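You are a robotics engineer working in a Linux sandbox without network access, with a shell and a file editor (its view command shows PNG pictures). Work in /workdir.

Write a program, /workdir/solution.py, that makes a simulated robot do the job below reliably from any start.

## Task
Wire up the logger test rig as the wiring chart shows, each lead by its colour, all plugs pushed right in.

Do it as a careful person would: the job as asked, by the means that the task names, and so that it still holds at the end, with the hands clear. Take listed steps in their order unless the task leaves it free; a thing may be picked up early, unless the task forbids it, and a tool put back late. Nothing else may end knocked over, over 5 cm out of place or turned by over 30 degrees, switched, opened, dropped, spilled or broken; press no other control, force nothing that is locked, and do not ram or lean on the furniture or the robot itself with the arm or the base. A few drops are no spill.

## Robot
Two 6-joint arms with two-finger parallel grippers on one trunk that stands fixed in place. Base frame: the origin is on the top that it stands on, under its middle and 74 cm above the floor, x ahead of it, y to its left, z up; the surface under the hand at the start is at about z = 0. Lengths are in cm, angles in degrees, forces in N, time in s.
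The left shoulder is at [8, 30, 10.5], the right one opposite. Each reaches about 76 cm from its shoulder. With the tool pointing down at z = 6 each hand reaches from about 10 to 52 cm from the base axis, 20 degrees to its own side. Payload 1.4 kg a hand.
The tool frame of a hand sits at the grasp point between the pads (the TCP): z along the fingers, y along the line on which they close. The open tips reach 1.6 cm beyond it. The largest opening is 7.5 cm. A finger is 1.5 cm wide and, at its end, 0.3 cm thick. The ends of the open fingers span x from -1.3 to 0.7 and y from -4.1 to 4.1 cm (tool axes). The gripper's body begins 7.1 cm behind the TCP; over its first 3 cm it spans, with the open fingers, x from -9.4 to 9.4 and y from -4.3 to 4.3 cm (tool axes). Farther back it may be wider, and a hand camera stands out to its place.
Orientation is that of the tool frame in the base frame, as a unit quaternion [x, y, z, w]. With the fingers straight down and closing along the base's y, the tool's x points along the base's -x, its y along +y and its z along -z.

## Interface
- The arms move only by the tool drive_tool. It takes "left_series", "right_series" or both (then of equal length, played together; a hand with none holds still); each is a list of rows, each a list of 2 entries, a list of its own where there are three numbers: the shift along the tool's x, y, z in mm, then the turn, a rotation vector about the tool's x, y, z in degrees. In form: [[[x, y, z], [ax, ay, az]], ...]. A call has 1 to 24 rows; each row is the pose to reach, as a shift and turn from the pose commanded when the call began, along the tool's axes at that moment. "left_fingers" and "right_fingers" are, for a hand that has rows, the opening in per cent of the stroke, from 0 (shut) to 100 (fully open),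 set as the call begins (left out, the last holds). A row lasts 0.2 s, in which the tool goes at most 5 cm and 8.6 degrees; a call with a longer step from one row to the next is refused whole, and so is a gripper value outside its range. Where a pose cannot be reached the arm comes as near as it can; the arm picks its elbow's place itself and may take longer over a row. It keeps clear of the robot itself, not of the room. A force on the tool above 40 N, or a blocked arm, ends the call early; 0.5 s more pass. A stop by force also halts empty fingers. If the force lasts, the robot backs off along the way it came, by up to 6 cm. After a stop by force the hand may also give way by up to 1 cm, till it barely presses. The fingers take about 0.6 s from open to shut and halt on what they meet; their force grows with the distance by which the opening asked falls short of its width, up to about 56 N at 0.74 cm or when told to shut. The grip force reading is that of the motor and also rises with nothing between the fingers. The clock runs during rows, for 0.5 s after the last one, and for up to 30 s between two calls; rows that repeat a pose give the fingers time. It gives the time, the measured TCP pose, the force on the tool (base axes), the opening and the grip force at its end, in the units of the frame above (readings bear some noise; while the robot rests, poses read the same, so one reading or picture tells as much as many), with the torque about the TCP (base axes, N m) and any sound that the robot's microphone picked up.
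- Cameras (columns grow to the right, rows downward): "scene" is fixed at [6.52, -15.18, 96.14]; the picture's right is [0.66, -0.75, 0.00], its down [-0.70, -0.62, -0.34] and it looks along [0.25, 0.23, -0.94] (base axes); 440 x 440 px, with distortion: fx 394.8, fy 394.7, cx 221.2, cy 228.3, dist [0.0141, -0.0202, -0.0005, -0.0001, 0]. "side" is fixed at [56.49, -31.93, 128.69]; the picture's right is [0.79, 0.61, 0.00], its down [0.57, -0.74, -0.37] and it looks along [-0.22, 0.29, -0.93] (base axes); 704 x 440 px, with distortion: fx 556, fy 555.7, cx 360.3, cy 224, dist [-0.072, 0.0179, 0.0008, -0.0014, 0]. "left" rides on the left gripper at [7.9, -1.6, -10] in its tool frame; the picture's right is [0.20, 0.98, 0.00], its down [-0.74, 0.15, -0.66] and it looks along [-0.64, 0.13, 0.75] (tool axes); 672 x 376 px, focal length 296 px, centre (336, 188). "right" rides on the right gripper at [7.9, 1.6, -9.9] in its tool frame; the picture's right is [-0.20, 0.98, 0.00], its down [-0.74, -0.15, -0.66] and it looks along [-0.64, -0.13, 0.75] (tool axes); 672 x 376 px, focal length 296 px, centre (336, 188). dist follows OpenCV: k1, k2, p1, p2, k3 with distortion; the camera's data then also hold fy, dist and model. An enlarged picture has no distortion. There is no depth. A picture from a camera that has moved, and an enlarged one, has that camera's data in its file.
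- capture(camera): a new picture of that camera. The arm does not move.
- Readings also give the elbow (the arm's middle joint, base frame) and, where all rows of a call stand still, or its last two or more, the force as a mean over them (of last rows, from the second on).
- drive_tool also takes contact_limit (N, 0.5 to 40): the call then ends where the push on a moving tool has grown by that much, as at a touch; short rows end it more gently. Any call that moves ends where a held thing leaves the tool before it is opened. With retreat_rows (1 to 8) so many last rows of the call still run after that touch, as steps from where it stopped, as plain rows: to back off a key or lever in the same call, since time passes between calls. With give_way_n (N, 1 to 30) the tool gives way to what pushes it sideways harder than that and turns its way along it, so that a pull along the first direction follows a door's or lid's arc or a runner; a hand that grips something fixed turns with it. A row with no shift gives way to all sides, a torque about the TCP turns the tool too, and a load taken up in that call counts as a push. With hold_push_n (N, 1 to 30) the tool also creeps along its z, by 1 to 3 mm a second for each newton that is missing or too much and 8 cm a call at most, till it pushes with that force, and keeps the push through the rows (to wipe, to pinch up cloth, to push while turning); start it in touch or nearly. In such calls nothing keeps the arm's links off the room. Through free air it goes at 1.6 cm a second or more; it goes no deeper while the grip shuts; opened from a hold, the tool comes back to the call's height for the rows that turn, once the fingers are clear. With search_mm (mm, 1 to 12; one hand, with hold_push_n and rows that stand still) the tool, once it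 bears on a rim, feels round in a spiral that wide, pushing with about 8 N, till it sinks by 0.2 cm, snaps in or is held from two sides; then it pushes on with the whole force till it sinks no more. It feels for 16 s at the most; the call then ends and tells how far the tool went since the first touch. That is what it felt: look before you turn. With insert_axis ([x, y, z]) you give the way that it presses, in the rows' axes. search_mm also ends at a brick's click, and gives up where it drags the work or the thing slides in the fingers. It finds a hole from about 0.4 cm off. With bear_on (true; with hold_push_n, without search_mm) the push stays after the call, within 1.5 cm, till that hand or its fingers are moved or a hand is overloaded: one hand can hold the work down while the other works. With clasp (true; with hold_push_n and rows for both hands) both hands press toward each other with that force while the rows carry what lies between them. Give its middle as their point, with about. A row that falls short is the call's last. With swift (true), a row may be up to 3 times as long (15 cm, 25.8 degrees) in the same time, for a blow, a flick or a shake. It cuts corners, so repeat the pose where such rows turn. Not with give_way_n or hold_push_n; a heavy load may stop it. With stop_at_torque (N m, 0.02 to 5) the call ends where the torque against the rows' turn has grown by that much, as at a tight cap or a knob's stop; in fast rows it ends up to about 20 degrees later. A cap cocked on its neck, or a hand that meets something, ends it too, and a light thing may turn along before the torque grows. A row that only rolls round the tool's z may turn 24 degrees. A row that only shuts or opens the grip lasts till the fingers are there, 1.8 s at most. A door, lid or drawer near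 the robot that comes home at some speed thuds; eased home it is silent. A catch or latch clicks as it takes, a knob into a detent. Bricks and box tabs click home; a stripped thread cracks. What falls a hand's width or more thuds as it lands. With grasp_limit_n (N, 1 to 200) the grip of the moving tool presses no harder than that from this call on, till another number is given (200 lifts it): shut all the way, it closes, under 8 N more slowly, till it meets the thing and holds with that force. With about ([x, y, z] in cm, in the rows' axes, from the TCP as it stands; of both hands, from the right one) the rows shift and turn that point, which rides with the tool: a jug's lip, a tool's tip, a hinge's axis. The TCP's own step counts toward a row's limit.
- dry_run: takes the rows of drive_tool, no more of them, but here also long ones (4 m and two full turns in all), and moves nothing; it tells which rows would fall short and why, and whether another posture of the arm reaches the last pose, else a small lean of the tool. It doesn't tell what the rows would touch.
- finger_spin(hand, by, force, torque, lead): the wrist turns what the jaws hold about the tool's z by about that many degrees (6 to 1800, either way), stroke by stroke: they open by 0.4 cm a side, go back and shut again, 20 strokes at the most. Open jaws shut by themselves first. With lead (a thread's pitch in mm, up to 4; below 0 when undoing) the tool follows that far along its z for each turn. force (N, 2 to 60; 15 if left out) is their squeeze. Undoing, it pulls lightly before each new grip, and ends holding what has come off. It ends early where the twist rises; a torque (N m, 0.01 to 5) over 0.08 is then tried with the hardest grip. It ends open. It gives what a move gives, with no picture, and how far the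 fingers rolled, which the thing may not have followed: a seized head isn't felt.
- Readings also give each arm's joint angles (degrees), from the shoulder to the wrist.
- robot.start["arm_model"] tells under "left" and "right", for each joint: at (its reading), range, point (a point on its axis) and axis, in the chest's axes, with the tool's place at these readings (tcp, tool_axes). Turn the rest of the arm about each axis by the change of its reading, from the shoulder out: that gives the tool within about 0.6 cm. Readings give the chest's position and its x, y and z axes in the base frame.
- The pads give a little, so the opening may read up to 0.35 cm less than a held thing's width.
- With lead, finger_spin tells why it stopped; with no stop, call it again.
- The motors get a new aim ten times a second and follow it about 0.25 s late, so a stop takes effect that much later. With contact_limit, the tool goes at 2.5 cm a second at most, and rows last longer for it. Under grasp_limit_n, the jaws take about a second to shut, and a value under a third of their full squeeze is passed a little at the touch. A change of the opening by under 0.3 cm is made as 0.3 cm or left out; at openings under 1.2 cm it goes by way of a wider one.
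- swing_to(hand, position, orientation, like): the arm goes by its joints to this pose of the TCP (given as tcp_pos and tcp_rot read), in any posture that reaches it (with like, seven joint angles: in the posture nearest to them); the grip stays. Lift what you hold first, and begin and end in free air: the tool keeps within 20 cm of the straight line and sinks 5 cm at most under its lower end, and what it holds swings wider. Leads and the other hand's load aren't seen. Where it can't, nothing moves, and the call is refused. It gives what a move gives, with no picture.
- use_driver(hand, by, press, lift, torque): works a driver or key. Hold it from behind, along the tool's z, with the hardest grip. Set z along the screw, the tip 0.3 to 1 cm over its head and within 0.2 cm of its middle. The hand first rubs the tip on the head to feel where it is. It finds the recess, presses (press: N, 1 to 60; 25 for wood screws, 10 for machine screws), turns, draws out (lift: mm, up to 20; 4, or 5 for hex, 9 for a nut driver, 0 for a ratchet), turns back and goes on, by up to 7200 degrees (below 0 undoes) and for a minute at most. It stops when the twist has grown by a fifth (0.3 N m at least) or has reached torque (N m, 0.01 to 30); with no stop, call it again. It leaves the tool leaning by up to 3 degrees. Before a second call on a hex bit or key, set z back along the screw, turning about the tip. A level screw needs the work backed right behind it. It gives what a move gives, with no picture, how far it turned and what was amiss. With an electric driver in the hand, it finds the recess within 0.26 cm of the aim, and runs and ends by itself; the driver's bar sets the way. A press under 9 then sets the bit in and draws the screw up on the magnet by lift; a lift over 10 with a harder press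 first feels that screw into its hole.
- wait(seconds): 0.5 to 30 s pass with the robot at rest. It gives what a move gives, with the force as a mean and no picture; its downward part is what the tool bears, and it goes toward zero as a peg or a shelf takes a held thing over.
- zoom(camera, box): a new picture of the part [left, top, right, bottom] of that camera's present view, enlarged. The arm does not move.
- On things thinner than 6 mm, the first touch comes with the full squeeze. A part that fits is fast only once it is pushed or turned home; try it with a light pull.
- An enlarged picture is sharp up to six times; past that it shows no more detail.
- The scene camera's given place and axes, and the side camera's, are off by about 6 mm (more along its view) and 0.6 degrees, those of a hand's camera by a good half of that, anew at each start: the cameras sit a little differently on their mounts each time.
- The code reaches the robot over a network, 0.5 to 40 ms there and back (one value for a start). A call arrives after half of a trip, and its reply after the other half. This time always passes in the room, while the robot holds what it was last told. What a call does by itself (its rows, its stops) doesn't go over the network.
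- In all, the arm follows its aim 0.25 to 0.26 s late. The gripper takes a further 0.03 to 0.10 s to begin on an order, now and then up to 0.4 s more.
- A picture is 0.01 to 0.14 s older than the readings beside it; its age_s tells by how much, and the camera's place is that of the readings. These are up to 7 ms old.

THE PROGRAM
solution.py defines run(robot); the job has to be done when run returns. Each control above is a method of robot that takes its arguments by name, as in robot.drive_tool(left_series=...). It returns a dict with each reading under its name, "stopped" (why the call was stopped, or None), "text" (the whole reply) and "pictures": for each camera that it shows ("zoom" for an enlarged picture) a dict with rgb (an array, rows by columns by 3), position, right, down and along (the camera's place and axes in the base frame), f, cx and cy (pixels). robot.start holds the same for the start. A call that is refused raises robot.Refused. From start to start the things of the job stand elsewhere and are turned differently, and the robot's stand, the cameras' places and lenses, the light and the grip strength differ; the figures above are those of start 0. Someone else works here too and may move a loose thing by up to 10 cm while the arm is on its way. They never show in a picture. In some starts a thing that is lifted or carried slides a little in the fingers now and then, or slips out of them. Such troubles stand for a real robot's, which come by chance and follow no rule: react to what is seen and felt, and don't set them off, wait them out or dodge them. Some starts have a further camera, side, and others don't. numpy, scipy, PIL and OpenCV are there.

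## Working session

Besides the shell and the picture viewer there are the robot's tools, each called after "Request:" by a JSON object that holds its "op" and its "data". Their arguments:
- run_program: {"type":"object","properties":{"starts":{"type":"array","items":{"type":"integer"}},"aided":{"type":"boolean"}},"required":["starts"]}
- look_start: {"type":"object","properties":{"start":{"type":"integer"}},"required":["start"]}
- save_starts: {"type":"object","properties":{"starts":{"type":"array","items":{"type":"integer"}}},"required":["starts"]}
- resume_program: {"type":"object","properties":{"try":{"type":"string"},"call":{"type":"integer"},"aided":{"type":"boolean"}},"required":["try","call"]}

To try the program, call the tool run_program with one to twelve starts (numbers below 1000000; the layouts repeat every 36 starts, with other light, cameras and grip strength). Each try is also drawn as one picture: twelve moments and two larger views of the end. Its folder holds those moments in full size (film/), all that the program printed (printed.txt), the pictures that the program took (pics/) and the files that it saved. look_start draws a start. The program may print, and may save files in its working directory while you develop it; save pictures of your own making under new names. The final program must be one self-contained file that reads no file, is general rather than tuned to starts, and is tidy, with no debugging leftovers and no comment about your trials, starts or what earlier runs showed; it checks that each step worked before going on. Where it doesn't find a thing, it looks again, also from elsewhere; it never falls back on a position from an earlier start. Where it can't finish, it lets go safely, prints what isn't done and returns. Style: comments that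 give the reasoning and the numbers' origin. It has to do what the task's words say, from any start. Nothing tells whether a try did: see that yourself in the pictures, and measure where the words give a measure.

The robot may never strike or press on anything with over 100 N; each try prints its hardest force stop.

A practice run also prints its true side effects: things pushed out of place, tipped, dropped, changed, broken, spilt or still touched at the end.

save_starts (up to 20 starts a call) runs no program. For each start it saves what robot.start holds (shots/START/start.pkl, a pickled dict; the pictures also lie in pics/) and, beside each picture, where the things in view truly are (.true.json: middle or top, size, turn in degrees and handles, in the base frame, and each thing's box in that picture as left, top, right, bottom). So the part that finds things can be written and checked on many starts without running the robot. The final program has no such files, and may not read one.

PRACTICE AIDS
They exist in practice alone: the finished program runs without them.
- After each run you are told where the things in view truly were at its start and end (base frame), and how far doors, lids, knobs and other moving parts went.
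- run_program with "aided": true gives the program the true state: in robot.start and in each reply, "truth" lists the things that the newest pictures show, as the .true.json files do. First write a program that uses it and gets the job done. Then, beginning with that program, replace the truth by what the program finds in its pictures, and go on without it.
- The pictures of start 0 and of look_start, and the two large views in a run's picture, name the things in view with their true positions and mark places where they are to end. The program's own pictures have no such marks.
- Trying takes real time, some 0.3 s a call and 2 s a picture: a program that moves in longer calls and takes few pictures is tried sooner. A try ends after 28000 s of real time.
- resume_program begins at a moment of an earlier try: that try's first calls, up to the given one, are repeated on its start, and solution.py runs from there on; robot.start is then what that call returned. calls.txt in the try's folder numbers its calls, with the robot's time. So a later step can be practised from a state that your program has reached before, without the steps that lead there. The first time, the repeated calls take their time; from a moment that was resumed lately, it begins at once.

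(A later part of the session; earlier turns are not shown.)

```bash
cd /workdir/dev && cat p4_see.py
```

```text
# ---------------------------------------------------------------------------------------------
# Seeing leads and plugs
# ---------------------------------------------------------------------------------------------

# A plug's frame: x along the pin, origin in the front face of its six-sided body, which lies on a
# flat at roll 0. Behind the body a cone narrows to the cable.
BODY_LENGTH, BODY_CORNER, BODY_FLAT = 2.55, 0.693, 0.6
CONE_LENGTH, CONE_WIDE, CONE_NARROW = 0.89, 0.40, 0.28
PIN_LENGTH, PIN_RADIUS, CABLE_RADIUS = 1.35, 0.17, 0.2
SEATED = 1.27       # depth of the pin's tip when the plug's body meets the socket

# A finger in the tool's frame, from its tip to its root, as (z, x of its front edge, thickness).
# Its pad is flat and its rear edge straight. Measured in pictures from the other hand's camera.
FINGER = np.array([[1.57, -0.45, 0.3], [0, -1.9, 0.65], [-2, -3.7, 1.1], [-4, -5.9, 1.9],
                   [-5.3, -9.4, 2.5], [-8, -9.4, 2.8]])
FINGER_REAR = 0.75

# Each paint as a stretch in the plane of log(red / green) and log(blue / green), from its glossy to
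# its matt look. The bench's wood is the origin, which takes out the camera's colour cast.
PAINTS = {'wood': ((0.0, 0.05), (0.05, -0.15)), 'grey': ((-0.06, 0.24), (-0.28, 0.38)),
          'red': ((0.35, 0.27), (1.4, 0.0)), 'orange': ((0.24, -0.1), (0.62, -1.4)),
          'yellow': ((-0.06, -0.45), (0.0, -2.0)), 'green': ((-0.6, -0.05), (-1.4, -0.5)),
          'blue': ((-0.5, 0.68), (-1.0, 1.2))}


def bench_points(view, height, step=1):
    """Where the rays through the picture's pixels meet a level plane."""
    rows, columns = view.rgb.shape[:2]
    rays = view.rays(np.stack(np.meshgrid(np.arange(0, columns, step), np.arange(0, rows, step)), axis=-1))
    return view.T[:3, 3] + rays * ((height - view.T[2, 3]) / np.minimum(rays[..., 2:], -1e-3))


def outline(view, shapes, margin=0):
    """Mask of convex shapes, each given by points in the rig's frame, grown by `margin` pixels."""
    mask = np.zeros(view.rgb.shape[:2], np.uint8)
    for points in shapes:
        hull = cv2.convexHull(np.clip(view.project(points), -1e5, 1e5).astype(np.float32))
        cv2.fillConvexPoly(mask, np.round(hull * 16).astype(np.int32), 1, shift=4)
    return cv2.dilate(mask, np.ones((2 * margin + 1,) * 2)) > 0


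def finger_shapes(tool, opening):
    """Both fingers as convex pieces."""
    cuts = [[[x, y + opening / 2, z] for x in (front, FINGER_REAR) for y in (0, thickness)]
            for z, front, thickness in FINGER]
    return [apply(tool, np.array(a + b) * [1, side, 1]) for a, b in zip(cuts, cuts[1:]) for side in (1, -1)]


def behind_fingers(view, points):
    """Whether a finger is in the way from the camera to each point."""
    camera = view.arm.camera_on_tool
    local = apply(camera @ inv(view.T), points)
    rays = camera[:3, 3] - local
    x, y, z = (local[:, None] + rays[:, None] * np.arange(0.005, 0.6, 0.005)[:, None]).transpose(2, 0, 1)
    depth, front, thickness = FINGER[::-1].T
    within = (z < depth[-1]) & (x < FINGER_REAR) & (x > np.interp(z, depth, front))
    beside = np.abs(y) - view.opening / 2
    return (within & (beside > 0) & (beside < np.interp(z, depth, thickness))).any(axis=1)


def blind(view):
    """The part of a picture in which the hand, the rig or a plug in it hides the bench."""
    shapes = finger_shapes(view.T @ inv(view.arm.camera_on_tool), view.opening)
    # The rig goes in as short lengths, since parts of it may lie behind the camera.
    (front, right, _), (back, left, top) = RIG_BOX + [[-0.5, -0.5, 0], [0, 0.5, 0]]
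    cuts = np.linspace(right, left, 15)
    lengths = [np.array(list(itertools.product((front, back), ends, (0, top)))) for ends in zip(cuts, cuts[1:])]
    lengths += [shape for socket in view.filled for shape in plug_shapes(in_socket(socket))[:2]]
    shapes += [corners for corners in lengths if apply(inv(view.T), corners)[:, 2].min() > 0.5]
    return outline(view, shapes, int(view.f / 130))


def wood_colour(view):
    """Mean look of the bench before the rig, or None if the picture shows too little of it."""
    points = bench_points(view, 0, 4)
    bare = (np.abs(points[..., :2] - [-13, 5]) < [13, 33]).all(axis=-1) & ~blind(view)[::4, ::4]
    return np.median(view.rgb[::4, ::4][bare], axis=0) if bare.mean() > 0.1 else None


def paint_shares(rgb, wood):
    """For each lead's colour, and for the wood, how surely each pixel shows it (0 to 1)."""
    logs = np.log(cv2.GaussianBlur(rgb.astype(np.float32), (0, 0), 0.7) / np.float32(wood) + 0.03)
    chroma = (logs[..., 0] - logs[..., 1]) + 1j * (logs[..., 2] - logs[..., 1])
    weights = {}
    for name, (glossy, matt) in PAINTS.items():
        glossy, run = complex(*glossy), complex(*matt) - complex(*glossy)
        distance = np.abs(chroma - glossy - run * np.clip(((chroma - glossy) / run).real, 0, 1))
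        weights[name] = np.exp(-distance / 0.04)
    # Below a third of the wood's brightness, a weak tint is grain or stray light on something black.
    light = logs.mean(axis=-1)
    weights['grey'] += np.exp(-np.maximum(light + 1.25, 0) / 0.06 - np.maximum(np.abs(chroma) - 0.35, 0) / 0.04)
    total = sum(weights.values()) + 1e-30
    shares = {name: weight / total for name, weight in weights.items()}
    grey = shares.pop('grey')
    # White in the shade and black in a gleam are both about as bright as the wood.
    shares['white'] = grey * np.clip((light + 0.65) / 0.3, 0, 1)
    shares['black'] = grey * np.clip((0.35 - light) / 0.3, 0, 1)
    return shares


def plug_shapes(T, cable=1.0):
    """A plug's body, its cone, the start of its cable and its pin, as convex pieces."""
    angles = np.radians(np.arange(6) * 60)
    ring = np.c_[np.zeros(6), np.cos(angles), np.sin(angles)]
    end = BODY_LENGTH + CONE_LENGTH
    pieces = [((0, BODY_CORNER), (BODY_LENGTH, BODY_CORNER)), ((BODY_LENGTH, CONE_WIDE), (end, CONE_NARROW)),
              ((end, CABLE_RADIUS), (end + cable, CABLE_RADIUS)), ((0, PIN_RADIUS), (-PIN_LENGTH, PIN_RADIUS))]
    return [apply(T, np.vstack([ring * radius - [back, 0, 0] for back, radius in piece])) for piece in pieces]


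def lying(middle, yaw):
    """Pose of a plug that lies flat on the bench."""
    return pose([middle[0], middle[1], BODY_FLAT], rot([0, 0, yaw])) @ pose([BODY_LENGTH / 2, 0, 0])


def mouth(socket):
    return np.array([0, SOCKETS[socket], SOCKET_Z])


def in_socket(socket, depth=SEATED):
    """Pose of a plug with the tip of its pin this deep in a socket."""
    return pose(mouth(socket) + [depth - PIN_LENGTH, 0, 0])


def middle_of(plug):
    return apply(plug, [-BODY_LENGTH / 2, 0, 0])


def apart(plug, other):
    return np.linalg.norm(middle_of(plug) - middle_of(other))


def times_at(plug, others):
    """How many of some poses are this plug's, to within its own width."""
    return sum(apart(plug, other) < 1.2 for other in others)


def match_outline(view, share, guesses, reach):
    """Slides the outline of each guessed plug over the picture, `reach` cm at most.

    The score is the share of the colour inside the outline less that in a band round it.
    Gives the best score, its guess, and the shift in pixels.
    """
    middle = middle_of(guesses[0])
    scale = view.f / apply(inv(view.T), middle)[2] / 12        # pixels to a cell; a cell is 1/12 cm
    half, slide = 42, int(reach * 12)
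    centre = view.project(middle)
    warp = np.c_[scale * np.eye(2), centre - scale * (half + slide)]
    smooth = cv2.GaussianBlur(share, (0, 0), scale / 2) if scale > 1.5 else share
    patch = cv2.warpAffine(smooth, warp, (2 * (half + slide) + 1,) * 2, flags=cv2.INTER_LINEAR | cv2.WARP_INVERSE_MAP)
    best = (-1, None, None)
    for guess in guesses:
        body, tail = np.zeros((2, 2 * half + 1, 2 * half + 1), np.uint8)
        for mask, points in zip((body, tail, tail), plug_shapes(guess)):
            hull = cv2.convexHull(((view.project(points) - centre) / scale + half).astype(np.float32))
            cv2.fillConvexPoly(mask, np.round(hull * 16).astype(np.int32), 1, shift=4)
        inside = body | tail
        band = cv2.dilate(body, np.ones((9, 9))) & ~cv2.dilate(inside, np.ones((3, 3))) & 1
        tail &= ~body
        pattern = 0.8 * body / max(body.sum(), 1) + 0.2 * tail / max(tail.sum(), 1) - band / max(band.sum(), 1)
        _, score, _, at = cv2.minMaxLoc(cv2.matchTemplate(patch, pattern.astype(np.float32), cv2.TM_CCORR))
        if score > best[0]:
            best = (score, guess, (np.array(at) - slide) * scale)
    return best


def thickness_of(mask):
    return cv2.distanceTransform(mask.astype(np.uint8), cv2.DIST_L2, 5)


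def spot_plugs(view, colours, least=0.55):
    """Plugs of these colours that lie on the bench: [(score, colour, pose)], the best first."""
    points = bench_points(view, BODY_FLAT)
    per_cm = view.f / apply(inv(view.T), points)[..., 2]
    distance = np.linalg.norm(points - view.T[:3, 3], axis=-1)
    # Left out: far or grazing parts of the view, and whatever is over 4 cm wide, like circuit boards.
    bulky = thickness_of((view.shares['wood'] < 0.5) & ~view.blind) > 2 * per_cm
    usable = (distance < min(50, 3 * view.T[2, 3])) & (thickness_of(~bulky) > 2.5 * per_cm)
    if {'black', 'white'} & set(colours):
        rivals = sorted({*colours, 'black', 'white'})       # a black plug gleams, so these two compete
    else:
        rivals = colours
    found = []
    for colour in rivals:
        share = np.where(view.blind, 0, view.shares[colour]).astype(np.float32)
        thickness = usable * thickness_of(share > 0.5) / per_cm     # a plug is thrice as thick as a cable
        for _ in range(8):
            at = np.unravel_index(thickness.argmax(), thickness.shape)
            if thickness[at] < 0.3:
                break
            seed, yaws = points[at], np.arange(-180, 180, 15)
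            for reach in (1.2, 0.4):
                thickness[(np.abs(points[..., 0] - seed[0]) < 1) & (np.abs(points[..., 1] - seed[1]) < 1)] = 0
                score, guess, shift = match_outline(view, share, [lying(seed, yaw) for yaw in yaws], reach)
                ray = view.rays(view.project(seed) + shift)
                seed = view.T[:3, 3] + ray * (BODY_FLAT - view.T[2, 3]) / ray[2]
                yaws = heading(guess) + np.arange(-9, 10, 3)
                if score < least - 0.15:
                    break
            if score > least:
                found.append((score, colour, lying(seed, heading(guess))))
    found.sort(key=lambda item: -item[0])
    return [item for k, item in enumerate(found)
            if item[1] in colours and all(apart(item[2], other[2]) > 1.1 for other in found[:k])]


def plug_edges(camera):
    """Points on a plug's edges that face a camera (given in the plug's frame), and the edges' directions."""
    angles = np.radians(np.arange(7) * 60)
    front = np.c_[np.zeros(7), np.cos(angles), np.sin(angles)] * BODY_CORNER
    rear = front - [BODY_LENGTH, 0, 0]
    normals = (front[:-1] + front[1:]) / 2
    facing = ((camera - normals) * normals).sum(axis=1) > 0.4
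    edges = []
    for k in range(6):
        if facing[k] or facing[k - 1]:
            edges.append((front[k], rear[k], 10))
        if facing[k] or camera[0] > 0:
            edges.append((front[k], front[k + 1], 5))
        if facing[k] or camera[0] < -BODY_LENGTH:
            edges.append((rear[k], rear[k + 1], 5))
    across = np.cross([1, 0, 0], camera)
    across /= np.linalg.norm(across)
    for side in (across, -across):
        edges.append((side * CONE_WIDE - [BODY_LENGTH, 0, 0], side * CONE_NARROW - [BODY_LENGTH + CONE_LENGTH, 0, 0], 5))
        edges.append((side * PIN_RADIUS + [0.3, 0, 0], side * PIN_RADIUS + [PIN_LENGTH - PIN_RADIUS, 0, 0], 4))
    points = np.vstack([a + np.outer((np.arange(n) + 1) / (n + 1), b - a) for a, b, n in edges])
    directions = np.vstack([np.tile((b - a) / np.linalg.norm(b - a), (n, 1)) for a, b, n in edges])
    # The plug hides a point if the ray from it to the camera passes through cable, cone or body.
    rays = (camera - points) / np.linalg.norm(camera - points, axis=1, keepdims=True)
    way = points[:, None] + rays[:, None] * np.arange(0.15, 3, 0.1)[:, None]
    radius = np.interp(-way[..., 0] - BODY_LENGTH, [-BODY_LENGTH, 0, 0.01, CONE_LENGTH, CONE_LENGTH + 0.01],
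                       [0.58, 0.58, CONE_WIDE - 0.04, CONE_NARROW - 0.04, CABLE_RADIUS], left=0)
    seen = (np.hypot(way[..., 1], way[..., 2]) > radius).all(axis=1)
    return points[seen], directions[seen]


def edge_profiles(view, points, directions, reach):
    """How sharply the picture changes across each expected edge, up to `reach` pixels to either side.

    Gives the offsets in pixels, the sharpness at each, and the edges' normals in the picture.
    """
    pixels = view.project(points)
    along = view.project(points + 0.01 * directions) - pixels
    along /= np.linalg.norm(along, axis=1, keepdims=True) + 1e-9
    normals = along @ [[0, 1], [-1, 0]]
    offsets = np.arange(-reach - 0.5, reach + 1, 0.5)
    grid = (pixels[:, None, None] + offsets[:, None, None] * normals[:, None, None]
            + np.linspace(-1, 1, 5)[:, None] * view.f / 400 * along[:, None, None]).astype(np.float32)
    lines = cv2.remap(view.tones, grid.reshape(len(points), -1, 2), None, cv2.INTER_LINEAR,
                      borderMode=cv2.BORDER_REPLICATE).reshape(*grid.shape[:3], 3).mean(axis=2)
    return offsets[1:-1], np.linalg.norm(lines[:, 2:] - lines[:, :-2], axis=-1), normals


def pull_of_edges(offsets, sharpness, expected, spread):
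    """Where each edge lies, taken as the sharpness near where it is expected, and how strong it is there."""
    peaks = np.maximum(sharpness - ndimage.uniform_filter1d(sharpness, 15, axis=1), 0)
    peaks = np.minimum(peaks.max(axis=1, keepdims=True), 0.25) * peaks / (peaks.max(axis=1, keepdims=True) + 1e-6)
    weights = np.sqrt(peaks + 1e-9) * (peaks > 0.02) * np.exp(-0.5 * ((offsets - expected[:, None]) / spread) ** 2)
    total = weights.sum(axis=1) + 1e-9
    return weights @ offsets / total, total


def edge_terms(view, plug, axes, width):
    """For the edges of a plug that a view shows: how they move with the plug, and their profiles."""
    points, directions = plug_edges(apply(inv(plug), view.T[:3, 3]))
    points, directions = apply(plug, points), directions @ plug[:3, :3].T
    seen = view.inside(view.project(points), 3) & ~behind_fingers(view, points)
    if seen.sum() < 20:
        return None
    points, directions = points[seen], directions[seen]
    offsets, sharpness, normals = edge_profiles(view, points, directions, 3 * width + 4)
    motions = np.concatenate([np.broadcast_to(axes, (len(points), 3, 3)),
                              np.radians(np.cross(axes, points[:, None] - middle_of(plug)))], axis=1)
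    return np.einsum('np,npk,njk->nj', normals, view.slopes(points), motions), offsets, sharpness, width


def fit_plug(views, guess, spread, start=0.15):
    """Draws a plug's model onto the edges in some pictures.

    `spread` is the doubt in the guess, as shifts (cm) and turns (degrees) about the plug's middle;
    edges pull from `start` cm off at first. Gives the pose, and how well the edges agree (0 to 1).
    """
    middle = pose([-BODY_LENGTH / 2, 0, 0])
    prior, change, plug = np.diag(np.asarray(spread, float) ** -2), np.zeros(6), guess
    firsts = [max(start * view.f / np.linalg.norm(guess[:3, 3] - view.T[:3, 3]), 1.5) for view in views]
    for widths in np.geomspace(firsts, 1.2, 5):
        terms = [edge_terms(view, plug, guess[:3, :3].T, width) for view, width in zip(views, widths)]
        if not any(terms):
            return guess, 0.0
        step = np.zeros(6)
        for _ in range(6):
            H, g, strengths = prior, -prior @ change, []
            for J, offsets, sharpness, width in filter(None, terms):
                found, strength = pull_of_edges(offsets, sharpness, J @ step, width)
                weighted = J.T * strength / (strength + 0.3) / width ** 2
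                H, g, strengths = H + weighted @ J, g + weighted @ found, np.r_[strengths, strength]
            step = np.linalg.solve(H, g)
        change = change + step
        plug = guess @ middle @ nudge(change) @ inv(middle)
    return plug, float(np.mean(np.minimum(strengths / 1.5, 1)))


def best_fit(views, guesses, spread):
    """Fits a plug from one guess after the other, till the edges agree as they do only for the truth."""
    best = guesses[0], 0.0
    for guess in guesses:
        best = max(best, fit_plug(views, guess, spread), key=lambda fit: fit[1])
        if best[1] > 0.85:
            break
    return best


def sample(view, image, points):
    """An image's values where a view shows these points; 0 outside it."""
    pixels = view.project(points).astype(np.float32)
    return cv2.remap(image.astype(np.float32), pixels.reshape(1, -1, 2), None, cv2.INTER_LINEAR).reshape(pixels.shape[:-1])


def colour_share(view, colour, plug, backs=(0.2, BODY_LENGTH - 0.2), radius=0.4):
    """The share of a colour on what a view shows of a plug's body, or of another stretch of its axis."""
    across = np.cross(plug[:3, 0], view.T[:3, 3] - plug[:3, 3])
    axis = apply(plug, np.outer(np.linspace(*backs, 8), [-1, 0, 0]))
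    points = np.vstack([axis + across / np.linalg.norm(across) * aside for aside in (-radius, 0, radius)])
    points = points[~behind_fingers(view, points)]
    return float(sample(view, view.shares[colour], points).mean()) if len(points) else 0.0


def cable_share(view, colour, plug):
    """The same behind the plug's cone. The cable tells a plug from a spacer or a part of a circuit board."""
    return colour_share(view, colour, plug, (3.4, 4.6), 0.08)


def surroundings(view, plug):
    """The share of bare wood in a band 1 cm wide round a plug."""
    per_cm = view.f / np.linalg.norm(plug[:3, 3] - view.T[:3, 3])
    near, far = (outline(view, plug_shapes(plug), int(margin * per_cm)) for margin in (0.25, 1.0))
    band = far & ~near & ~view.blind
    return view.shares['wood'][band].mean() if band.any() else 0.0


def lying_plugs(view, colour):
    """What may be loose plugs of one colour: [(merit, pose)]. One in full view has a merit over 1.2."""
    found = []
    for score, _, guess in spot_plugs(view, [colour], 0.42):
        plug, edges = fit_plug([view], guess, [0.3, 0.3, 0.03, 10, 1, 6])
        if view.inside(view.project(apply(plug, [[-3.5, 0, 0], [0.5, 0, 0]]))).all():
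            merit = 0.5 * score + 0.7 * edges + 0.2 * surroundings(view, plug) + 0.25 * cable_share(view, colour, plug)
            found.append((merit, plug))
    return found


def distinct(sightings):
    """The best sighting of each plug, the best first."""
    ranked = sorted(sightings, key=lambda sighting: -sighting[0])
    return [(merit, plug) for k, (merit, plug) in enumerate(ranked)
            if all(apart(plug, other) > 1.1 for _, other in ranked[:k])]


def locate(views, colour, near):
    """The pose of the plug that several views show near a guess, and how well its edges agree.

    It may rest on a cable, so each sighting is tried at several heights along its ray.
    """
    fits = []
    for view in views:
        seen = [plug for _, _, plug in spot_plugs(view, [colour], 0.4) if apart(plug, near) < 2.5]
        if not seen:
            continue
        flat, camera = min(seen, key=lambda plug: apart(plug, near)), view.T[:3, 3]
        fits.append(fit_plug(views, flat, [0.3, 0.3, 0.03, 10, 1, 6]))
        if fits[-1][1] > 0.8:
            break
        ray = (camera - middle_of(flat)) / (camera[2] - BODY_FLAT)
        raised = [pose(middle_of(flat) + ray * height, rot([0, 0, heading(flat) + turn]) @ rot([0, pitch, 0]))
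                  @ pose([BODY_LENGTH / 2, 0, 0]) for height in np.arange(0.2, 5, 0.3)
                  for pitch in (-30, -15, 0, 15, 30, 45) for turn in (-12, 0, 12)]
        raised.sort(key=lambda plug: -sum(colour_share(other, colour, plug) for other in views))
        plug, edges = best_fit(views, raised[:6], [0.3, 0.3, 0.3, 30, 10, 8])
        fits.append((plug, edges - 0.05))       # with more freedom anything fits a little better
    return max(fits, key=lambda fit: fit[1], default=(near, 0.0))


def cable_points(views, plug):
    """Points on the leads round a loose plug, and the colour of each.

    A point counts if two views show the same colour there and none shows bare bench. The plug itself
    is left out; it hides what lies before and behind it, as the hand and the rig do.
    """
    level = np.arange(-11, 11, 0.2)
    points = np.stack(np.meshgrid(level, level, np.arange(0.2, 7.5, 0.2)), -1).reshape(-1, 3) + middle_of(plug) * [1, 1, 0]
    votes = np.zeros((len(points), len(CHART)), np.int8)
    for view in views:
        per_cm = view.f / np.linalg.norm(plug[:3, 3] - view.T[:3, 3])
        known = ~view.blind & ~outline(view, plug_shapes(plug, 0), int(0.15 * per_cm))
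        bare = known & (thickness_of(view.shares['wood'] > 0.4) > 0.1 * per_cm)
        labels = np.select([bare, known & (view.shares['wood'] < 0.4)],
                           [-2, np.argmax([view.shares[colour] for colour in CHART], axis=0)], -1)
        pixels = np.round(view.project(points)).astype(int)
        seen = np.full(len(points), -1)
        inside = view.inside(pixels)
        seen[inside] = labels[pixels[inside, 1], pixels[inside, 0]]
        votes += seen[:, None] == np.arange(len(CHART))
        points, votes = points[seen > -2], votes[seen > -2]
    solid = votes.max(axis=1) > 1
    return points[solid], np.array(list(CHART))[votes[solid].argmax(axis=1)]
```

```bash
cd /workdir/dev && cat p3_rig.py | head -200; cat rec.py; cat L.py; cat sm.sh nt.sh mk.sh
```

```text
# ---------------------------------------------------------------------------------------------
# Finding the rig, and the arms' errors with it
# ---------------------------------------------------------------------------------------------

FRONT_SCALE = 16        # px per cm at which the rig's front is searched


def ring_pattern(levels, radius, blur):
    """A round pattern whose brightness is given as (out to this radius, level) pairs."""
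    half = int(radius * FRONT_SCALE)
    fine = (np.arange(-4 * half - 2, 4 * half + 2) + 0.5) / (4 * FRONT_SCALE)
    distance = np.hypot(*np.meshgrid(fine, fine))
    pattern = np.select([distance < reach for reach, _ in levels], [level for _, level in levels])
    pattern = cv2.resize(pattern.astype(np.float32), (2 * half + 1,) * 2, interpolation=cv2.INTER_AREA)
    return cv2.GaussianBlur(pattern, (0, 0), blur * FRONT_SCALE)


def socket_pattern(on_white, blur, size=1.0):
    """A black disc of radius 0.78 with a bright rim, and a bright ring round the 0.22 hole."""
    levels = [(0.22, 0.1), (0.30, 0.6), (0.78, 0.0), (0.87, 0.8), (9, 0.9 if on_white else 0.2)]
    return ring_pattern([(reach * size, level) for reach, level in levels], 1.15 * size, blur)


def front_picture(view, origin, height):
    """Grey picture of an upright plane 90 cm wide from its top left corner, and a pixel's place."""
    across, down = np.array([0, -1, 0]) / FRONT_SCALE, np.array([0, 0, -1]) / FRONT_SCALE
    grey = cv2.cvtColor(view.rgb, cv2.COLOR_RGB2GRAY).astype(np.float32)
    # Smoothed to the search's own scale, so that thin rings do not fall between its pixels.
    nearest = abs(origin[0] - view.T[0, 3]) + 3
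    grey = cv2.GaussianBlur(grey, (0, 0), max(0.3, 0.4 * view.f / nearest / FRONT_SCALE))
    flat = view.flatten(grey, origin, across, down, (90 * FRONT_SCALE, int(height * FRONT_SCALE)))
    return flat, lambda column, row: origin + column * across + row * down


def peak(scores, row, column):
    """Place of a maximum to a fraction of a pixel, from a parabola through its neighbours."""
    def vertex(a, b, c):
        return 0.5 * (a - c) / min(a - 2 * b + c, -1e-6)
    return column + vertex(*scores[row, column - 1:column + 2]), row + vertex(*scores[row - 1:row + 2, column])


def socket_candidates(view):
    """Pixels that look like sockets on an upright front somewhere ahead of the robot."""
    # Any plane will do: a wrong one only changes the sockets' size.
    flat, place = front_picture(view, np.array([view.T[0, 3] + 25, view.T[1, 3] + 45, 16]), 26)
    best = np.zeros(flat.shape, np.float32)
    for size, on_white in itertools.product((0.65, 0.75, 0.87, 1.0, 1.15, 1.32, 1.52), (False, True)):
        pattern = socket_pattern(on_white, 0.06, size)
        half = len(pattern) // 2
        scores = cv2.matchTemplate(flat, pattern, cv2.TM_CCOEFF_NORMED)
        best = np.maximum(best, np.pad(scores, half))
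    dark = cv2.erode(flat, np.ones((13, 13))) < 0.45 * np.median(view.rgb)     # not the wood's grain
    rows, columns = np.nonzero((best == ndimage.maximum_filter(best, 21)) & (best > 0.6) & dark)
    pixels = view.project(np.array([place(c, r) for r, c in zip(rows, columns)]).reshape(-1, 3))
    return pixels[view.inside(pixels, 5)]


def match_row(view):
    """Names the sockets in a picture by their uneven spacing; gives [(index, pixel)].

    Rays through sockets, cut at the sockets' height, give the row as seen from above, but for a
    distortion that comes of the camera's unknown error. So the row is grown from two neighbours,
    each further socket being expected from the last few.
    """
    pixels = socket_candidates(view)
    rays = view.rays(pixels)
    pixels, rays = pixels[rays[:, 2] < -0.1], rays[rays[:, 2] < -0.1]
    spots = (view.T[:3, 3] + rays * ((SOCKET_Z - view.T[2, 3]) / rays[:, 2:])) @ [1, 1j, 0]
    row = LANDMARKS[:len(SOCKETS), 1]
    guesses = []
    for a, b in itertools.permutations(range(len(spots)), 2):
        span = (spots[a] - spots[b]) / 3.4j
        if not 0.7 < abs(span) < 1.4 or abs(np.angle(span, deg=True)) > 25:
            continue
        for first in np.flatnonzero(np.diff(row) > -4):
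            hits = {first: a, first + 1: b}
            for index in sorted(set(range(len(row))) - set(hits), key=lambda i: abs(i - first - 0.5)):
                near, *_, far = sorted(hits, key=lambda i: abs(i - index))[:3]
                share = (row[index] - row[near]) / (row[near] - row[far])
                gaps = np.abs(spots[hits[near]] + share * (spots[hits[near]] - spots[hits[far]]) - spots)
                if gaps.min() < min(0.2 + 0.05 * abs(row[index] - row[near]), 0.7):
                    hits[index] = gaps.argmin()
            guesses.append(set(hits.items()))
    best = max(guesses, key=len, default=set())
    rival = max((len(guess) for guess in guesses if not guess & best), default=0)
    return [(index, pixels[k]) for index, k in best] if len(best) >= max(8, rival + 2) else []


def find_landmarks(view, within):
    """Sockets and screws no farther than `within` from where they are expected: [(index, pixel)]."""
    top = SOCKET_Z + 3.5
    flat, place = front_picture(view, np.array([0, 45, top]), top + 2)
    found = []
    for index, mark in enumerate(LANDMARKS):
        ray = mark - view.T[:3, 3]
        distance = np.linalg.norm(ray)
        if ray[0] / distance < 0.45 or not view.inside(view.project(mark), 1.2 * view.f / distance):
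            continue
        blur = max(0.04, 0.6 * distance / view.f)       # the lens spreads a point over about a pixel
        if index < len(SOCKETS):
            if list(SOCKETS)[index] in view.filled:
                continue
            pattern, least = socket_pattern(index < 2, blur), 0.72
        else:
            pattern, least = ring_pattern([(0.24, 1.0), (9, 0.0)], 0.45, blur), 0.8
        half = len(pattern) // 2
        reach = half + int(within * FRONT_SCALE) + 1
        column, row = round((45 - mark[1]) * FRONT_SCALE), round((top - mark[2]) * FRONT_SCALE)
        scores = cv2.matchTemplate(flat[row - reach:row + reach + 1, column - reach:column + reach + 1],
                                   pattern, cv2.TM_CCOEFF_NORMED)
        r, c = np.unravel_index(scores.argmax(), scores.shape)
        if scores[r, c] > least and 0 < min(r, c) and max(r, c) < len(scores) - 1:
            c, r = peak(scores, r, c)
            found.append((index, view.project(place(column - reach + half + c, row - reach + half + r))))
    return found


class Calibration:
    """Fits one arm's errors, and with them its place before the rig, to all landmarks it has seen."""
    # Each picture is off a little on its own (degrees at each joint): play, and the readings' rounding.
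    PLAY = np.array([0.08, 0.03, 0.03, 0.06, 0.06, 0.06])

    def __init__(self, arm):
        self.arm = arm
        self.sightings = []

    def linearise(self, view, found):
        """Pixel residuals of a view's landmarks, and their slopes by the arm's errors."""
        arm = self.arm
        view.T, base = arm.camera_of(view), arm.base
        marks = LANDMARKS[[index for index, _ in found]]
        _, axes, points = arm.chain(arm.true_joints(view.joints, view.lash))

        def turns(axes, points):
            return np.radians(np.cross(axes[None], marks[:, None] - points))

        def shifts(axes):
            return np.broadcast_to(axes, (len(marks), 3, 3))

        joints = turns(axes @ base[:3, :3].T, apply(base, points))
        camera = view.T[:3, :3].T
        motions = np.concatenate([shifts(np.eye(3)), turns(np.eye(3), base[:3, 3]), joints,
                                  joints[:, 1:4] * arm.gravity(view.joints)[:, None],
                                  shifts(camera), turns(camera, view.T[:3, 3])], axis=1)
        slopes = -view.slopes(marks) @ motions.transpose(0, 2, 1)
        return (view.project(marks) - [pixel for _, pixel in found]).ravel(), slopes.reshape(2 * len(marks), -1)

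    def weights(self, view, residuals, slopes, noise):
        """Inverse covariance of a view's residuals: pixel noise plus play, outliers counting less."""
        play = slopes[:, Arm.OFFSETS] * self.PLAY
        spread = np.full(len(residuals), noise * np.sqrt(view.f / 296))
        for _ in range(3):
            W = np.linalg.inv(np.diag(spread ** 2) + play @ play.T)
            own = np.linalg.norm((spread ** 2 * (W @ residuals)).reshape(-1, 2), axis=1).repeat(2)
            spread = np.maximum(spread, own / 1.5)
        return W

    def fit(self, sightings, noises):
        """One Gauss-Newton step for each pixel noise given: a large one first keeps the steps tame."""
        arm = self.arm
        for noise in noises:
            H = np.diag(Arm.SPREAD ** -2.0)
            g = H @ (arm.errors - Arm.USUAL)
            for view, found in sightings:
                residuals, slopes = self.linearise(view, found)
                weighted = slopes.T @ self.weights(view, residuals, slopes, noise)
                H, g = H + weighted @ slopes, g + weighted @ residuals
            arm.errors = arm.errors - np.linalg.solve(H, g)

    def place(self, view, found):
        """Sets the view's pose, with the share of its residuals that is the play's."""
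        arm = self.arm
        residuals, slopes = self.linearise(view, found)
        weights = self.weights(view, residuals, slopes, 0.15)
        view.play = -self.PLAY ** 2 * (slopes[:, Arm.OFFSETS].T @ weights @ residuals)
        joints = arm.true_joints(view.joints, view.lash)
        view.T = arm.base @ arm.chain(joints + view.play)[0] @ inv(arm.base @ arm.chain(joints)[0]) @ view.T

    def add(self, view, within):
        """Takes in a view's landmarks, if it shows any. The first view needs no guess of the rig's place."""
        if not self.sightings:
            row = match_row(view)
            if not row:
                return False
            self.fit([(view, row)], (100, 100, 100, 2, 2, 2))
            view.T, within = self.arm.camera_of(view), 0.8
        found = find_landmarks(view, within)
        if len(found) < (3 if len(self.sightings) < 6 else 1):
            return False
        kept = copy.copy(view)
        kept.rgb = None     # only its geometry is needed from here on
        self.sightings.append((kept, found))
        self.fit(self.sightings, (3, 0.15, 0.15) if len(self.sightings) < 8 else (0.15,))
        self.place(view, found)
        return True


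# ---- development only: records every call
np.set_printoptions(precision=2,suppress=True,linewidth=170)
_NOTES=[]; _LINES=[]
def note(*a,view=None,plug=None):
    n=len(_REC.log); _LINES.append('%d '%n+' '.join('%.2f'%x if isinstance(x,float) else str(x) for x in a))
    open('notes.txt','a').write(_LINES[-1]+'\n')
    for v in ([] if view is None else view if isinstance(view,list) else [view]): _NOTES.append((v.n,a[0],v.T,plug))
class _Rec:
    def __init__(s, robot):
        s._r, s.start, s.Refused, s.log, s.views = robot, robot.start, robot.Refused, [], []
    def __getattr__(s, name):
        def call(**kw):
            try:
                r = getattr(s._r, name)(**kw)
            except s.Refused as e:
                s.log.append((name, kw, 'refused: %s' % e)); raise
            q=dict(r); q['pictures']={c:dict(p,rgb=cv2.imencode('.png',np.ascontiguousarray(p['rgb']))[1]) for c,p in r.get('pictures',{}).items()}
            s.log.append((name, kw, q))
            return r
        return call
_run = run
_VS={}; _vinit=View.__init__
def _v(self,picture,arm):
    _vinit(self,picture,arm); self.n=len(_REC.log); _VS[len(_REC.log)]=dict(T=self.T,hand=arm.name,wood=arm.wood,errors=arm.errors,lash=arm.lash,joints=arm.joints,opening=arm.opening,filled=set(arm.filled))
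View.__init__=_v
def run(robot):
    import pickle, traceback
    rec = _Rec(robot)
    globals()['_REC'] = rec
    try:
        _run(rec)
    except Exception:
        print(traceback.format_exc()[-900:])
    finally:
        import resource; note('memory',resource.getrusage(resource.RUSAGE_SELF).ru_maxrss//1000,'cpu',resource.getrusage(resource.RUSAGE_SELF).ru_utime)
        pickle.dump(dict(start=robot.start, log=rec.log, notes=_NOTES, views=_VS), open('log.pkl', 'wb'))
        open('notes.txt','w').write('\n'.join(_LINES)+'\n')
# dev: loads a run; R.view(n) gives the View of call n
import pickle,sys,time,types,glob
exec(''.join(open(f).read() for f in('p1_base.py','p2_arm.py','p3_rig.py','p4_see.py','p5_grip.py')))
np.set_printoptions(precision=2,suppress=True,linewidth=170)
from mont import mont
class Run:
    def __init__(s,name):
        s.dir=sorted(glob.glob(f'../runs/{name}'))[-1]; s.D=pickle.load(open(s.dir+'/log.pkl','rb')); s.rb=types.SimpleNamespace(start=s.D['start']); s.notes=s.D['notes']; s.calls=sorted(k for k in s.D['views'] if k)
    def view(s,n):
        d=s.D['views'][n]; a=Arm(s.rb,d['hand'],d.get('filled',set())); a.errors,a.lash,a.joints,a.opening,a.wood=d['errors'],d['lash'],d['joints'],d['opening'],d['wood']
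        p=list(s.D['log'][n-1][2]['pictures'].values())[0]; return View(dict(p,rgb=cv2.imdecode(p['rgb'],1)),a)
    def picture(s,n,dots=True):
        v=s.view(n); im=v.rgb[...,::-1].copy()
        for m,tag,T,p in s.notes:
            if m==n and p is not None and dots:
                for u in v.project(apply(p,plug_edges(apply(inv(p),T[:3,3]))[0]),T): cv2.circle(im,(int(u[0]*16),int(u[1]*16)),22,(255,0,255),-1,cv2.LINE_AA,4)
        return im
BGR=dict(red=(0,0,255),black=(0,0,0),blue=(255,0,0),yellow=(0,255,255),green=(0,200,0),orange=(0,128,255),white=(255,255,255),wood=(110,130,140))
def paint(v):
    im=sum(v.shares[c][...,None]*np.array(b) for c,b in BGR.items()); im[v.blind]=im[v.blind]*.5+(100,0,100); return np.clip(im,0,255).astype(np.uint8)
if __name__=='__main__':
    R=Run(sys.argv[1]); a=sys.argv[4]
    if ':' in a: lo,hi=map(int,a.split(':')); N=[n for n in R.calls if lo<=n<=hi]
    elif a[0].isalpha(): N=[n for n,t,_,_ in R.notes if t==a]
    else: N=[min(R.calls,key=lambda c:abs(c-int(x))) for x in a.split(',')]
    if len(sys.argv)>5: N=N[slice(*[int(x) if x else None for x in sys.argv[5].split(':')])]
    mont([R.picture(n) for n in N],int(sys.argv[2]),'v/a.png',float(sys.argv[3]),N)
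#!/bin/bash
# sm.sh RUN: short summary of each start
for d in ../runs/$1_start*; do echo "== $(basename $d) $(tail -1 $d/printed.txt | cut -c1-150)"; 
awk '/ plan /{ if ($(NF-1)>2.0 || $0 !~ /plugging/) print; next } / TROUBLE | aside /{print; next} / round /{if ($3!=14) print; next} / lag /{ if ($3>1.5) print; next } / tap /{ t++; if (t>1) extra++; next } / closed /{t=0} / push .*snap/{s++} / push .*stopped/{print} / push \(9, 18/{print} / inspect /{ if ($6>0.55 && $5<1.22) print} END {print "extra taps", extra+0, "snaps", s}' $d/notes.txt | sed -e 's/  */ /g; s/\[ /[/g; s/ \]/]/g' | cut -c1-110 | head -${2:-25}; done
#!/bin/bash
# nt.sh RUN [grep pattern]
grep -E "${2:-TROUBLE|order|round|plan|aside|lag|study}" ../runs/$1/notes.txt | sed -e 's/  */ /g; s/\[ /[/g; s/ \]/]/g' | cut -c1-${3:-120}
#!/bin/bash
cd /workdir/dev; ./build.sh p1_base.py p2_arm.py p3_rig.py p4_see.py p5_grip.py p6_job.py rec.py; python3 -m pyflakes ../solution.py 2>/dev/null; python3 -c "import ast;ast.parse(open('/workdir/solution.py').read())"
```

```bash
cd /workdir/dev && ls ../runs | tail -30; grep -h "way\b" ../runs/02[56]_*/notes.txt | awk '{print $0}' | head -5; grep -c . ../runs/026_start24/notes.txt
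```

```text
019_start2
019_start26
019_start3
019_start4
019_start6
020_start0
020_start6
021_start0
021_start26
022_start26
023_start3
024_start3
025_start10
025_start11
025_start12
025_start13
025_start14
025_start15
025_start7
025_start8
025_start9
026_start16
026_start18
026_start19
026_start20
026_start21
026_start22
026_start23
026_start24
026_start25
46 way 0.00 [0. 0. 0.] [-0.57  0.18  1.  ]
54 way 0.00 [0. 0. 0.] [-0.57  0.18  1.  ]
101 way 0.00 [0. 0. 0.] [-0.4   0.45  1.  ]
108 way 0.00 [0. 0. 0.] [-0.4   0.45  1.  ]
148 way 0.00 [0. 0. 0.] [-0.6   0.07  1.  ]
462
```

```bash
cd /workdir/dev && mkdir -p old/c7 && cp p*.py old/c7/; for d in ../runs/02[56]_*; do awk -v d=$(basename $d) '/ way /{ if ($3>0.5) print d, $0}' $d/notes.txt; done | sed -e 's/  */ /g' | cut -c1-110; echo; awk '$1>=300 && $1<=400' ../runs/026_start24/notes.txt | sed -e 's/  */ /g; s/\[ /[/g; s/ \]/]/g' | cut -c1-150
```

```text
025_start11 257 way 1.04 [0. 0. 0.] [ 0.02 -0.43 1. ]
025_start11 265 way 0.64 [0. 0. 0.] [-0.56 -0.45 1. ]
025_start12 96 way 1.18 [0. 0. 0.] [0.03 0.43 1. ]
025_start12 104 way 0.63 [0. 0. 0.] [0.03 0.43 1. ]
025_start8 336 way 0.97 [-2.83 0.9 0. ] [-0.13 -0.42 1. ]
026_start16 284 way 1.30 [-0.42 1.38 0. ] [-0.17 0.55 1. ]
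026_start16 336 way 0.85 [0. 0. 0.] [-1.09 -0.05 1. ]
026_start18 308 way 0.57 [0. 0. 0.] [0.01 0.43 1. ]
026_start18 317 way 0.58 [0. 0. 0.] [0.01 0.43 1. ]
026_start21 751 way 1.10 [0. 0. 0.] [-0.7 -0.18 1. ]
026_start22 271 way 1.11 [0. 0. 0.] [ 0.02 -0.72 1. ]
026_start22 367 way 1.28 [0. 0. 0.] [-1.06 0.42 1. ]
026_start22 378 way 0.88 [0. 0. 0.] [-0.58 0.43 1. ]
026_start22 707 way 2.06 [0. 0. 0.] [-1.1 -0.44 1. ]
026_start22 715 way 2.15 [-3. 0.03 0. ] [-1.1 0.01 1. ]
026_start24 319 way 2.22 [0. 0. 0.] [-0.28 -0.69 1. ]
026_start24 327 way 2.42 [0. 0. 0.] [-0.23 0.38 1. ]
026_start25 110 way 0.75 [0. 0. 0.] [-0.53 0.49 1. ]

301 inspect RECEIVER TX 1.34 0.90 1.00
304 find orange [(1.29, [-5.5, -4.3]), (0.79, [-1.6, -17.3])]
307 find orange [(1.31, [-5.5, -4.2]), (0.84, [-1.6, -17.3])]
319 study orange [-6.66 -4.85 0.63] 30.55 0.02 0.77 1.00
319 way 2.22 [0. 0. 0.] [-0.28 -0.69 1.]
319 plan LOGGER RX right plugging [35. 1.8 0. 8. 2.6] 2 cost 2.82 2.84
323 perch 0.97 1.00 [-0.14 -0.06 -0.03 0.06 0.56 0.]
327 closed 1.20 [-0.07 -0. -0.1] [0.09 0.05 0.42 0.46 -0.19 0.04]
327 way 2.42 [0. 0. 0.] [-0.23 0.38 1.]
332 lag 0.96 [-9. -2.54 9.4]
333 grip 0.79 [-0.18 0.06 0.02 -7.34 -4.34 1.15]
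333 room 0.20 0
337 lag 0.87 [-4.84 -6.9 8.71]
338 lag 0.72 [-4.84 -6.9 7.26]
339 lag 0.70 [-4.84 -6.9 5.81]
341 grip 0.81 [-0.02 0. 0.01 -5.78 -0.01 0.06]
347 tap LOGGER RX [-0.05 0.37 0.03] [-0.32 0.07 0.3 -0.22 2.16 -0.21]
350 grip 0.80 [-0.01 -0.01 0.02 46.16 -2.72 0.54]
352 tap LOGGER RX [0.07 -0.03 0.03] [-0.32 0.07 0.3 -0.22 2.16 -0.21]
355 grip 0.83 [-0.02 -0.01 0.01 -0.16 0.16 -0.13]
359 tap LOGGER RX [0.18 -0.08 0.06] [-0.32 0.07 0.3 -0.22 2.16 -0.21]
360 in 0.82 [-0.14 0.13]
361 push (9, 11, 14, 14, 10, 8) [1.01 -0.17 0.12] 
362 push (9, 13, 16, 16, 12, 8) [1.2 -0.15 0.15] 
363 push (9, 15, 18, 18, 14, 8) [1.23 -0.14 0.16] 
364 push (9, 18, 21, 21, 17, 8) [1.24 -0.16 0.17] 
365 push (6, 3, 1, 0) [1.06 -0.17 0.04] 
370 inspect LOGGER RX 1.00 0.81 1.00
376 push (9, 11, 14, 14, 10, 8) [1.16 -0.16 0.04] 
377 push (9, 13, 16, 16, 12, 8) [1.18 -0.18 0.03] 
378 push (9, 15, 18, 18, 14, 8) [1.18 -0.18 0.03] 
379 push (9, 18, 21, 21, 17, 8) [1.19 -0.17 0.04] 
380 push (6, 3, 1, 0) [1.03 -0.18 -0.1] 
385 inspect LOGGER RX 1.05 0.79 0.67
391 push (9, 11, 14, 14, 10, 8) [1.32 -0.2 0.11] 
392 push (9, 13, 16, 16, 12, 8) [1.32 -0.2 0.11] 
393 push (9, 15, 18, 18, 14, 8) [1.32 -0.2 0.09] 
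394 push (9, 18, 21, 21, 17, 8) [1.35 -0.2 0.08] 
395 push (6, 3, 1, 0) [1.14 -0.13 -0.03] 
400 inspect LOGGER RX 1.00 0.79 0.67
```

```bash
cd /workdir/dev && python3 L.py 026_start24 3 0.8 308,311,314,317,323,333,340,341,370 && echo ok
```

```text
ok
```

View /workdir/dev/v/a.png

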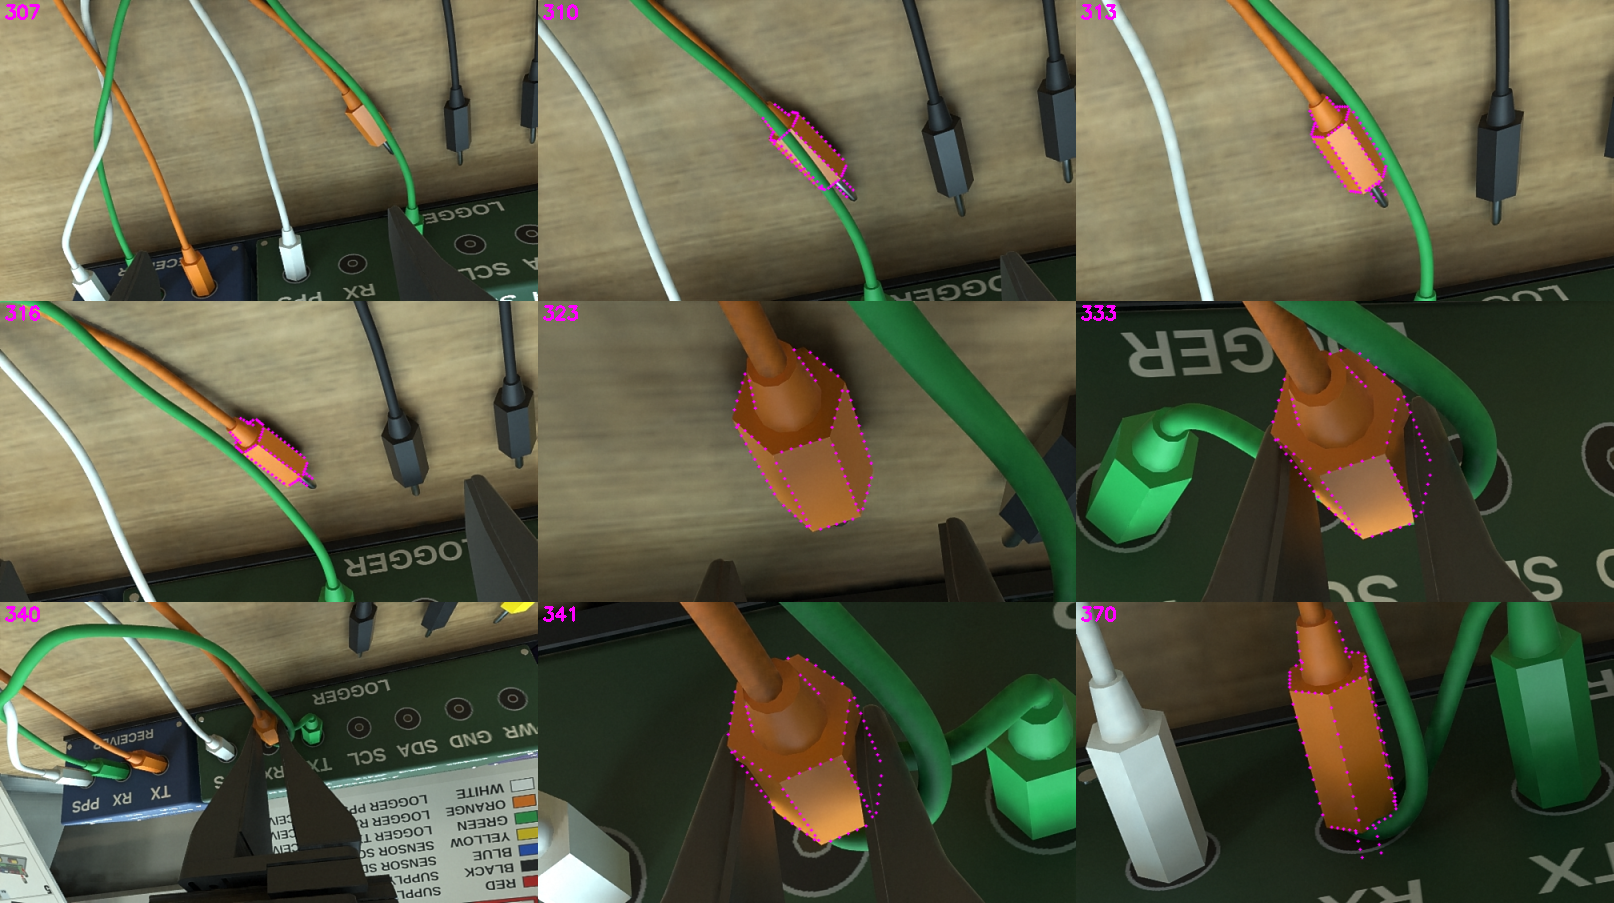

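```bash
cd /workdir/dev && python3 - <<'E'
import glob,re,numpy as np
for d in sorted(glob.glob('../runs/02[56]_*')):
    L=open(d+'/notes.txt').read().split('\n')
    seq=[];prev=None
    for i,l in enumerate(L):
        w=l.split()
        if len(w)<2: continue
        if w[1]=='push':
            if '(6,' in l:
                if 'snap' not in ' '.join(seq) and not (d.endswith('24') and int(w[0])>370):
                    nxt=next((x for x in L[i:] if ' inspect ' in x),'')
                    print(d[-11:],'NOSNAP',re.sub(' +',' ',l)[:60],'|',nxt[:50],'| after',prev)
                seq=[]
            else: seq.append(l)
        elif w[1] in('in','inspect'): prev=re.sub(' +',' ',l)[:40]
        if w[1]=='tap':
            m=re.findall(r'\[([^\]]*)\]',l)
            if len(m)>1 and np.abs(np.array(m[1].split(),float)).max()>1: print(d[-11:],re.sub(' +',' ',l)[:110])
E
cat ../runs/02[56]_*/notes.txt | awk '/ push .*snap/{print $3,$4,$5}' | sort | uniq -c
```

```text
025_start10 NOSNAP 615 push (6, 3, 1, 0) [0.85 0.02 0.11]  | 621 inspect LOGGER SCL 0.77 0.93 1.00 | after 610 in 0.88 [0.11 0.14]
025_start10 NOSNAP 797 push (6, 3, 1, 0) [ 1.61 0.08 -0. ]  | 802 inspect SENSOR SDA 1.52 0.87 1.00 | after 785 inspect SENSOR SDA 1.16 0.87 1.00
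025_start14 NOSNAP 380 push (6, 3, 1, 0) [1.28 0.07 0.06]  | 385 inspect SENSOR SCL 1.28 0.89 1.00 | after 371 inspect SENSOR SCL 1.18 0.88 1.00
/025_start9 NOSNAP 271 push (6, 3, 1, 0) [ 1.07 -0.05 -0.07]  | 276 inspect LOGGER GND 1.03 0.73 0.96 | after 262 inspect LOGGER GND 1.03 0.72 0.95
/025_start9 NOSNAP 286 push (6, 3, 1, 0) [ 1.06 -0.01 0.03]  | 291 inspect LOGGER GND 1.10 0.74 0.96 | after 276 inspect LOGGER GND 1.03 0.73 0.96
/025_start9 NOSNAP 303 push (6, 3, 1, 0) [ 1.11 0.02 -0.02]  | 308 inspect LOGGER GND 1.22 0.81 0.96 | after 291 inspect LOGGER GND 1.10 0.74 0.96
026_start22 NOSNAP 828 push (6, 3, 1, 0) [1.32 0.06 0.02]  | 833 inspect SUPPLY GND 1.33 0.84 0.98 | after 815 inspect SUPPLY GND 1.18 0.88 0.97
026_start24 NOSNAP 82 push (6, 3, 1, 0) [ 0.79 -0.03 0.12]  | 87 inspect LOGGER TX 0.77 0.92 1.00 | after 77 in 0.85 [-0.08 0.14]
026_start24 347 tap LOGGER RX [-0.05 0.37 0.03] [-0.32 0.07 0.3 -0.22 2.16 -0.21]
026_start24 352 tap LOGGER RX [ 0.07 -0.03 0.03] [-0.32 0.07 0.3 -0.22 2.16 -0.21]
026_start24 359 tap LOGGER RX [ 0.18 -0.08 0.06] [-0.32 0.07 0.3 -0.22 2.16 -0.21]
026_start24 NOSNAP 365 push (6, 3, 1, 0) [ 1.06 -0.17 0.04]  | 370 inspect LOGGER RX 1.00 0.81 1.00 | after 360 in 0.82 [-0.14 0.13]
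    143 (9, 11, 14,
     91 (9, 13, 16,
      3 (9, 15, 18,
```

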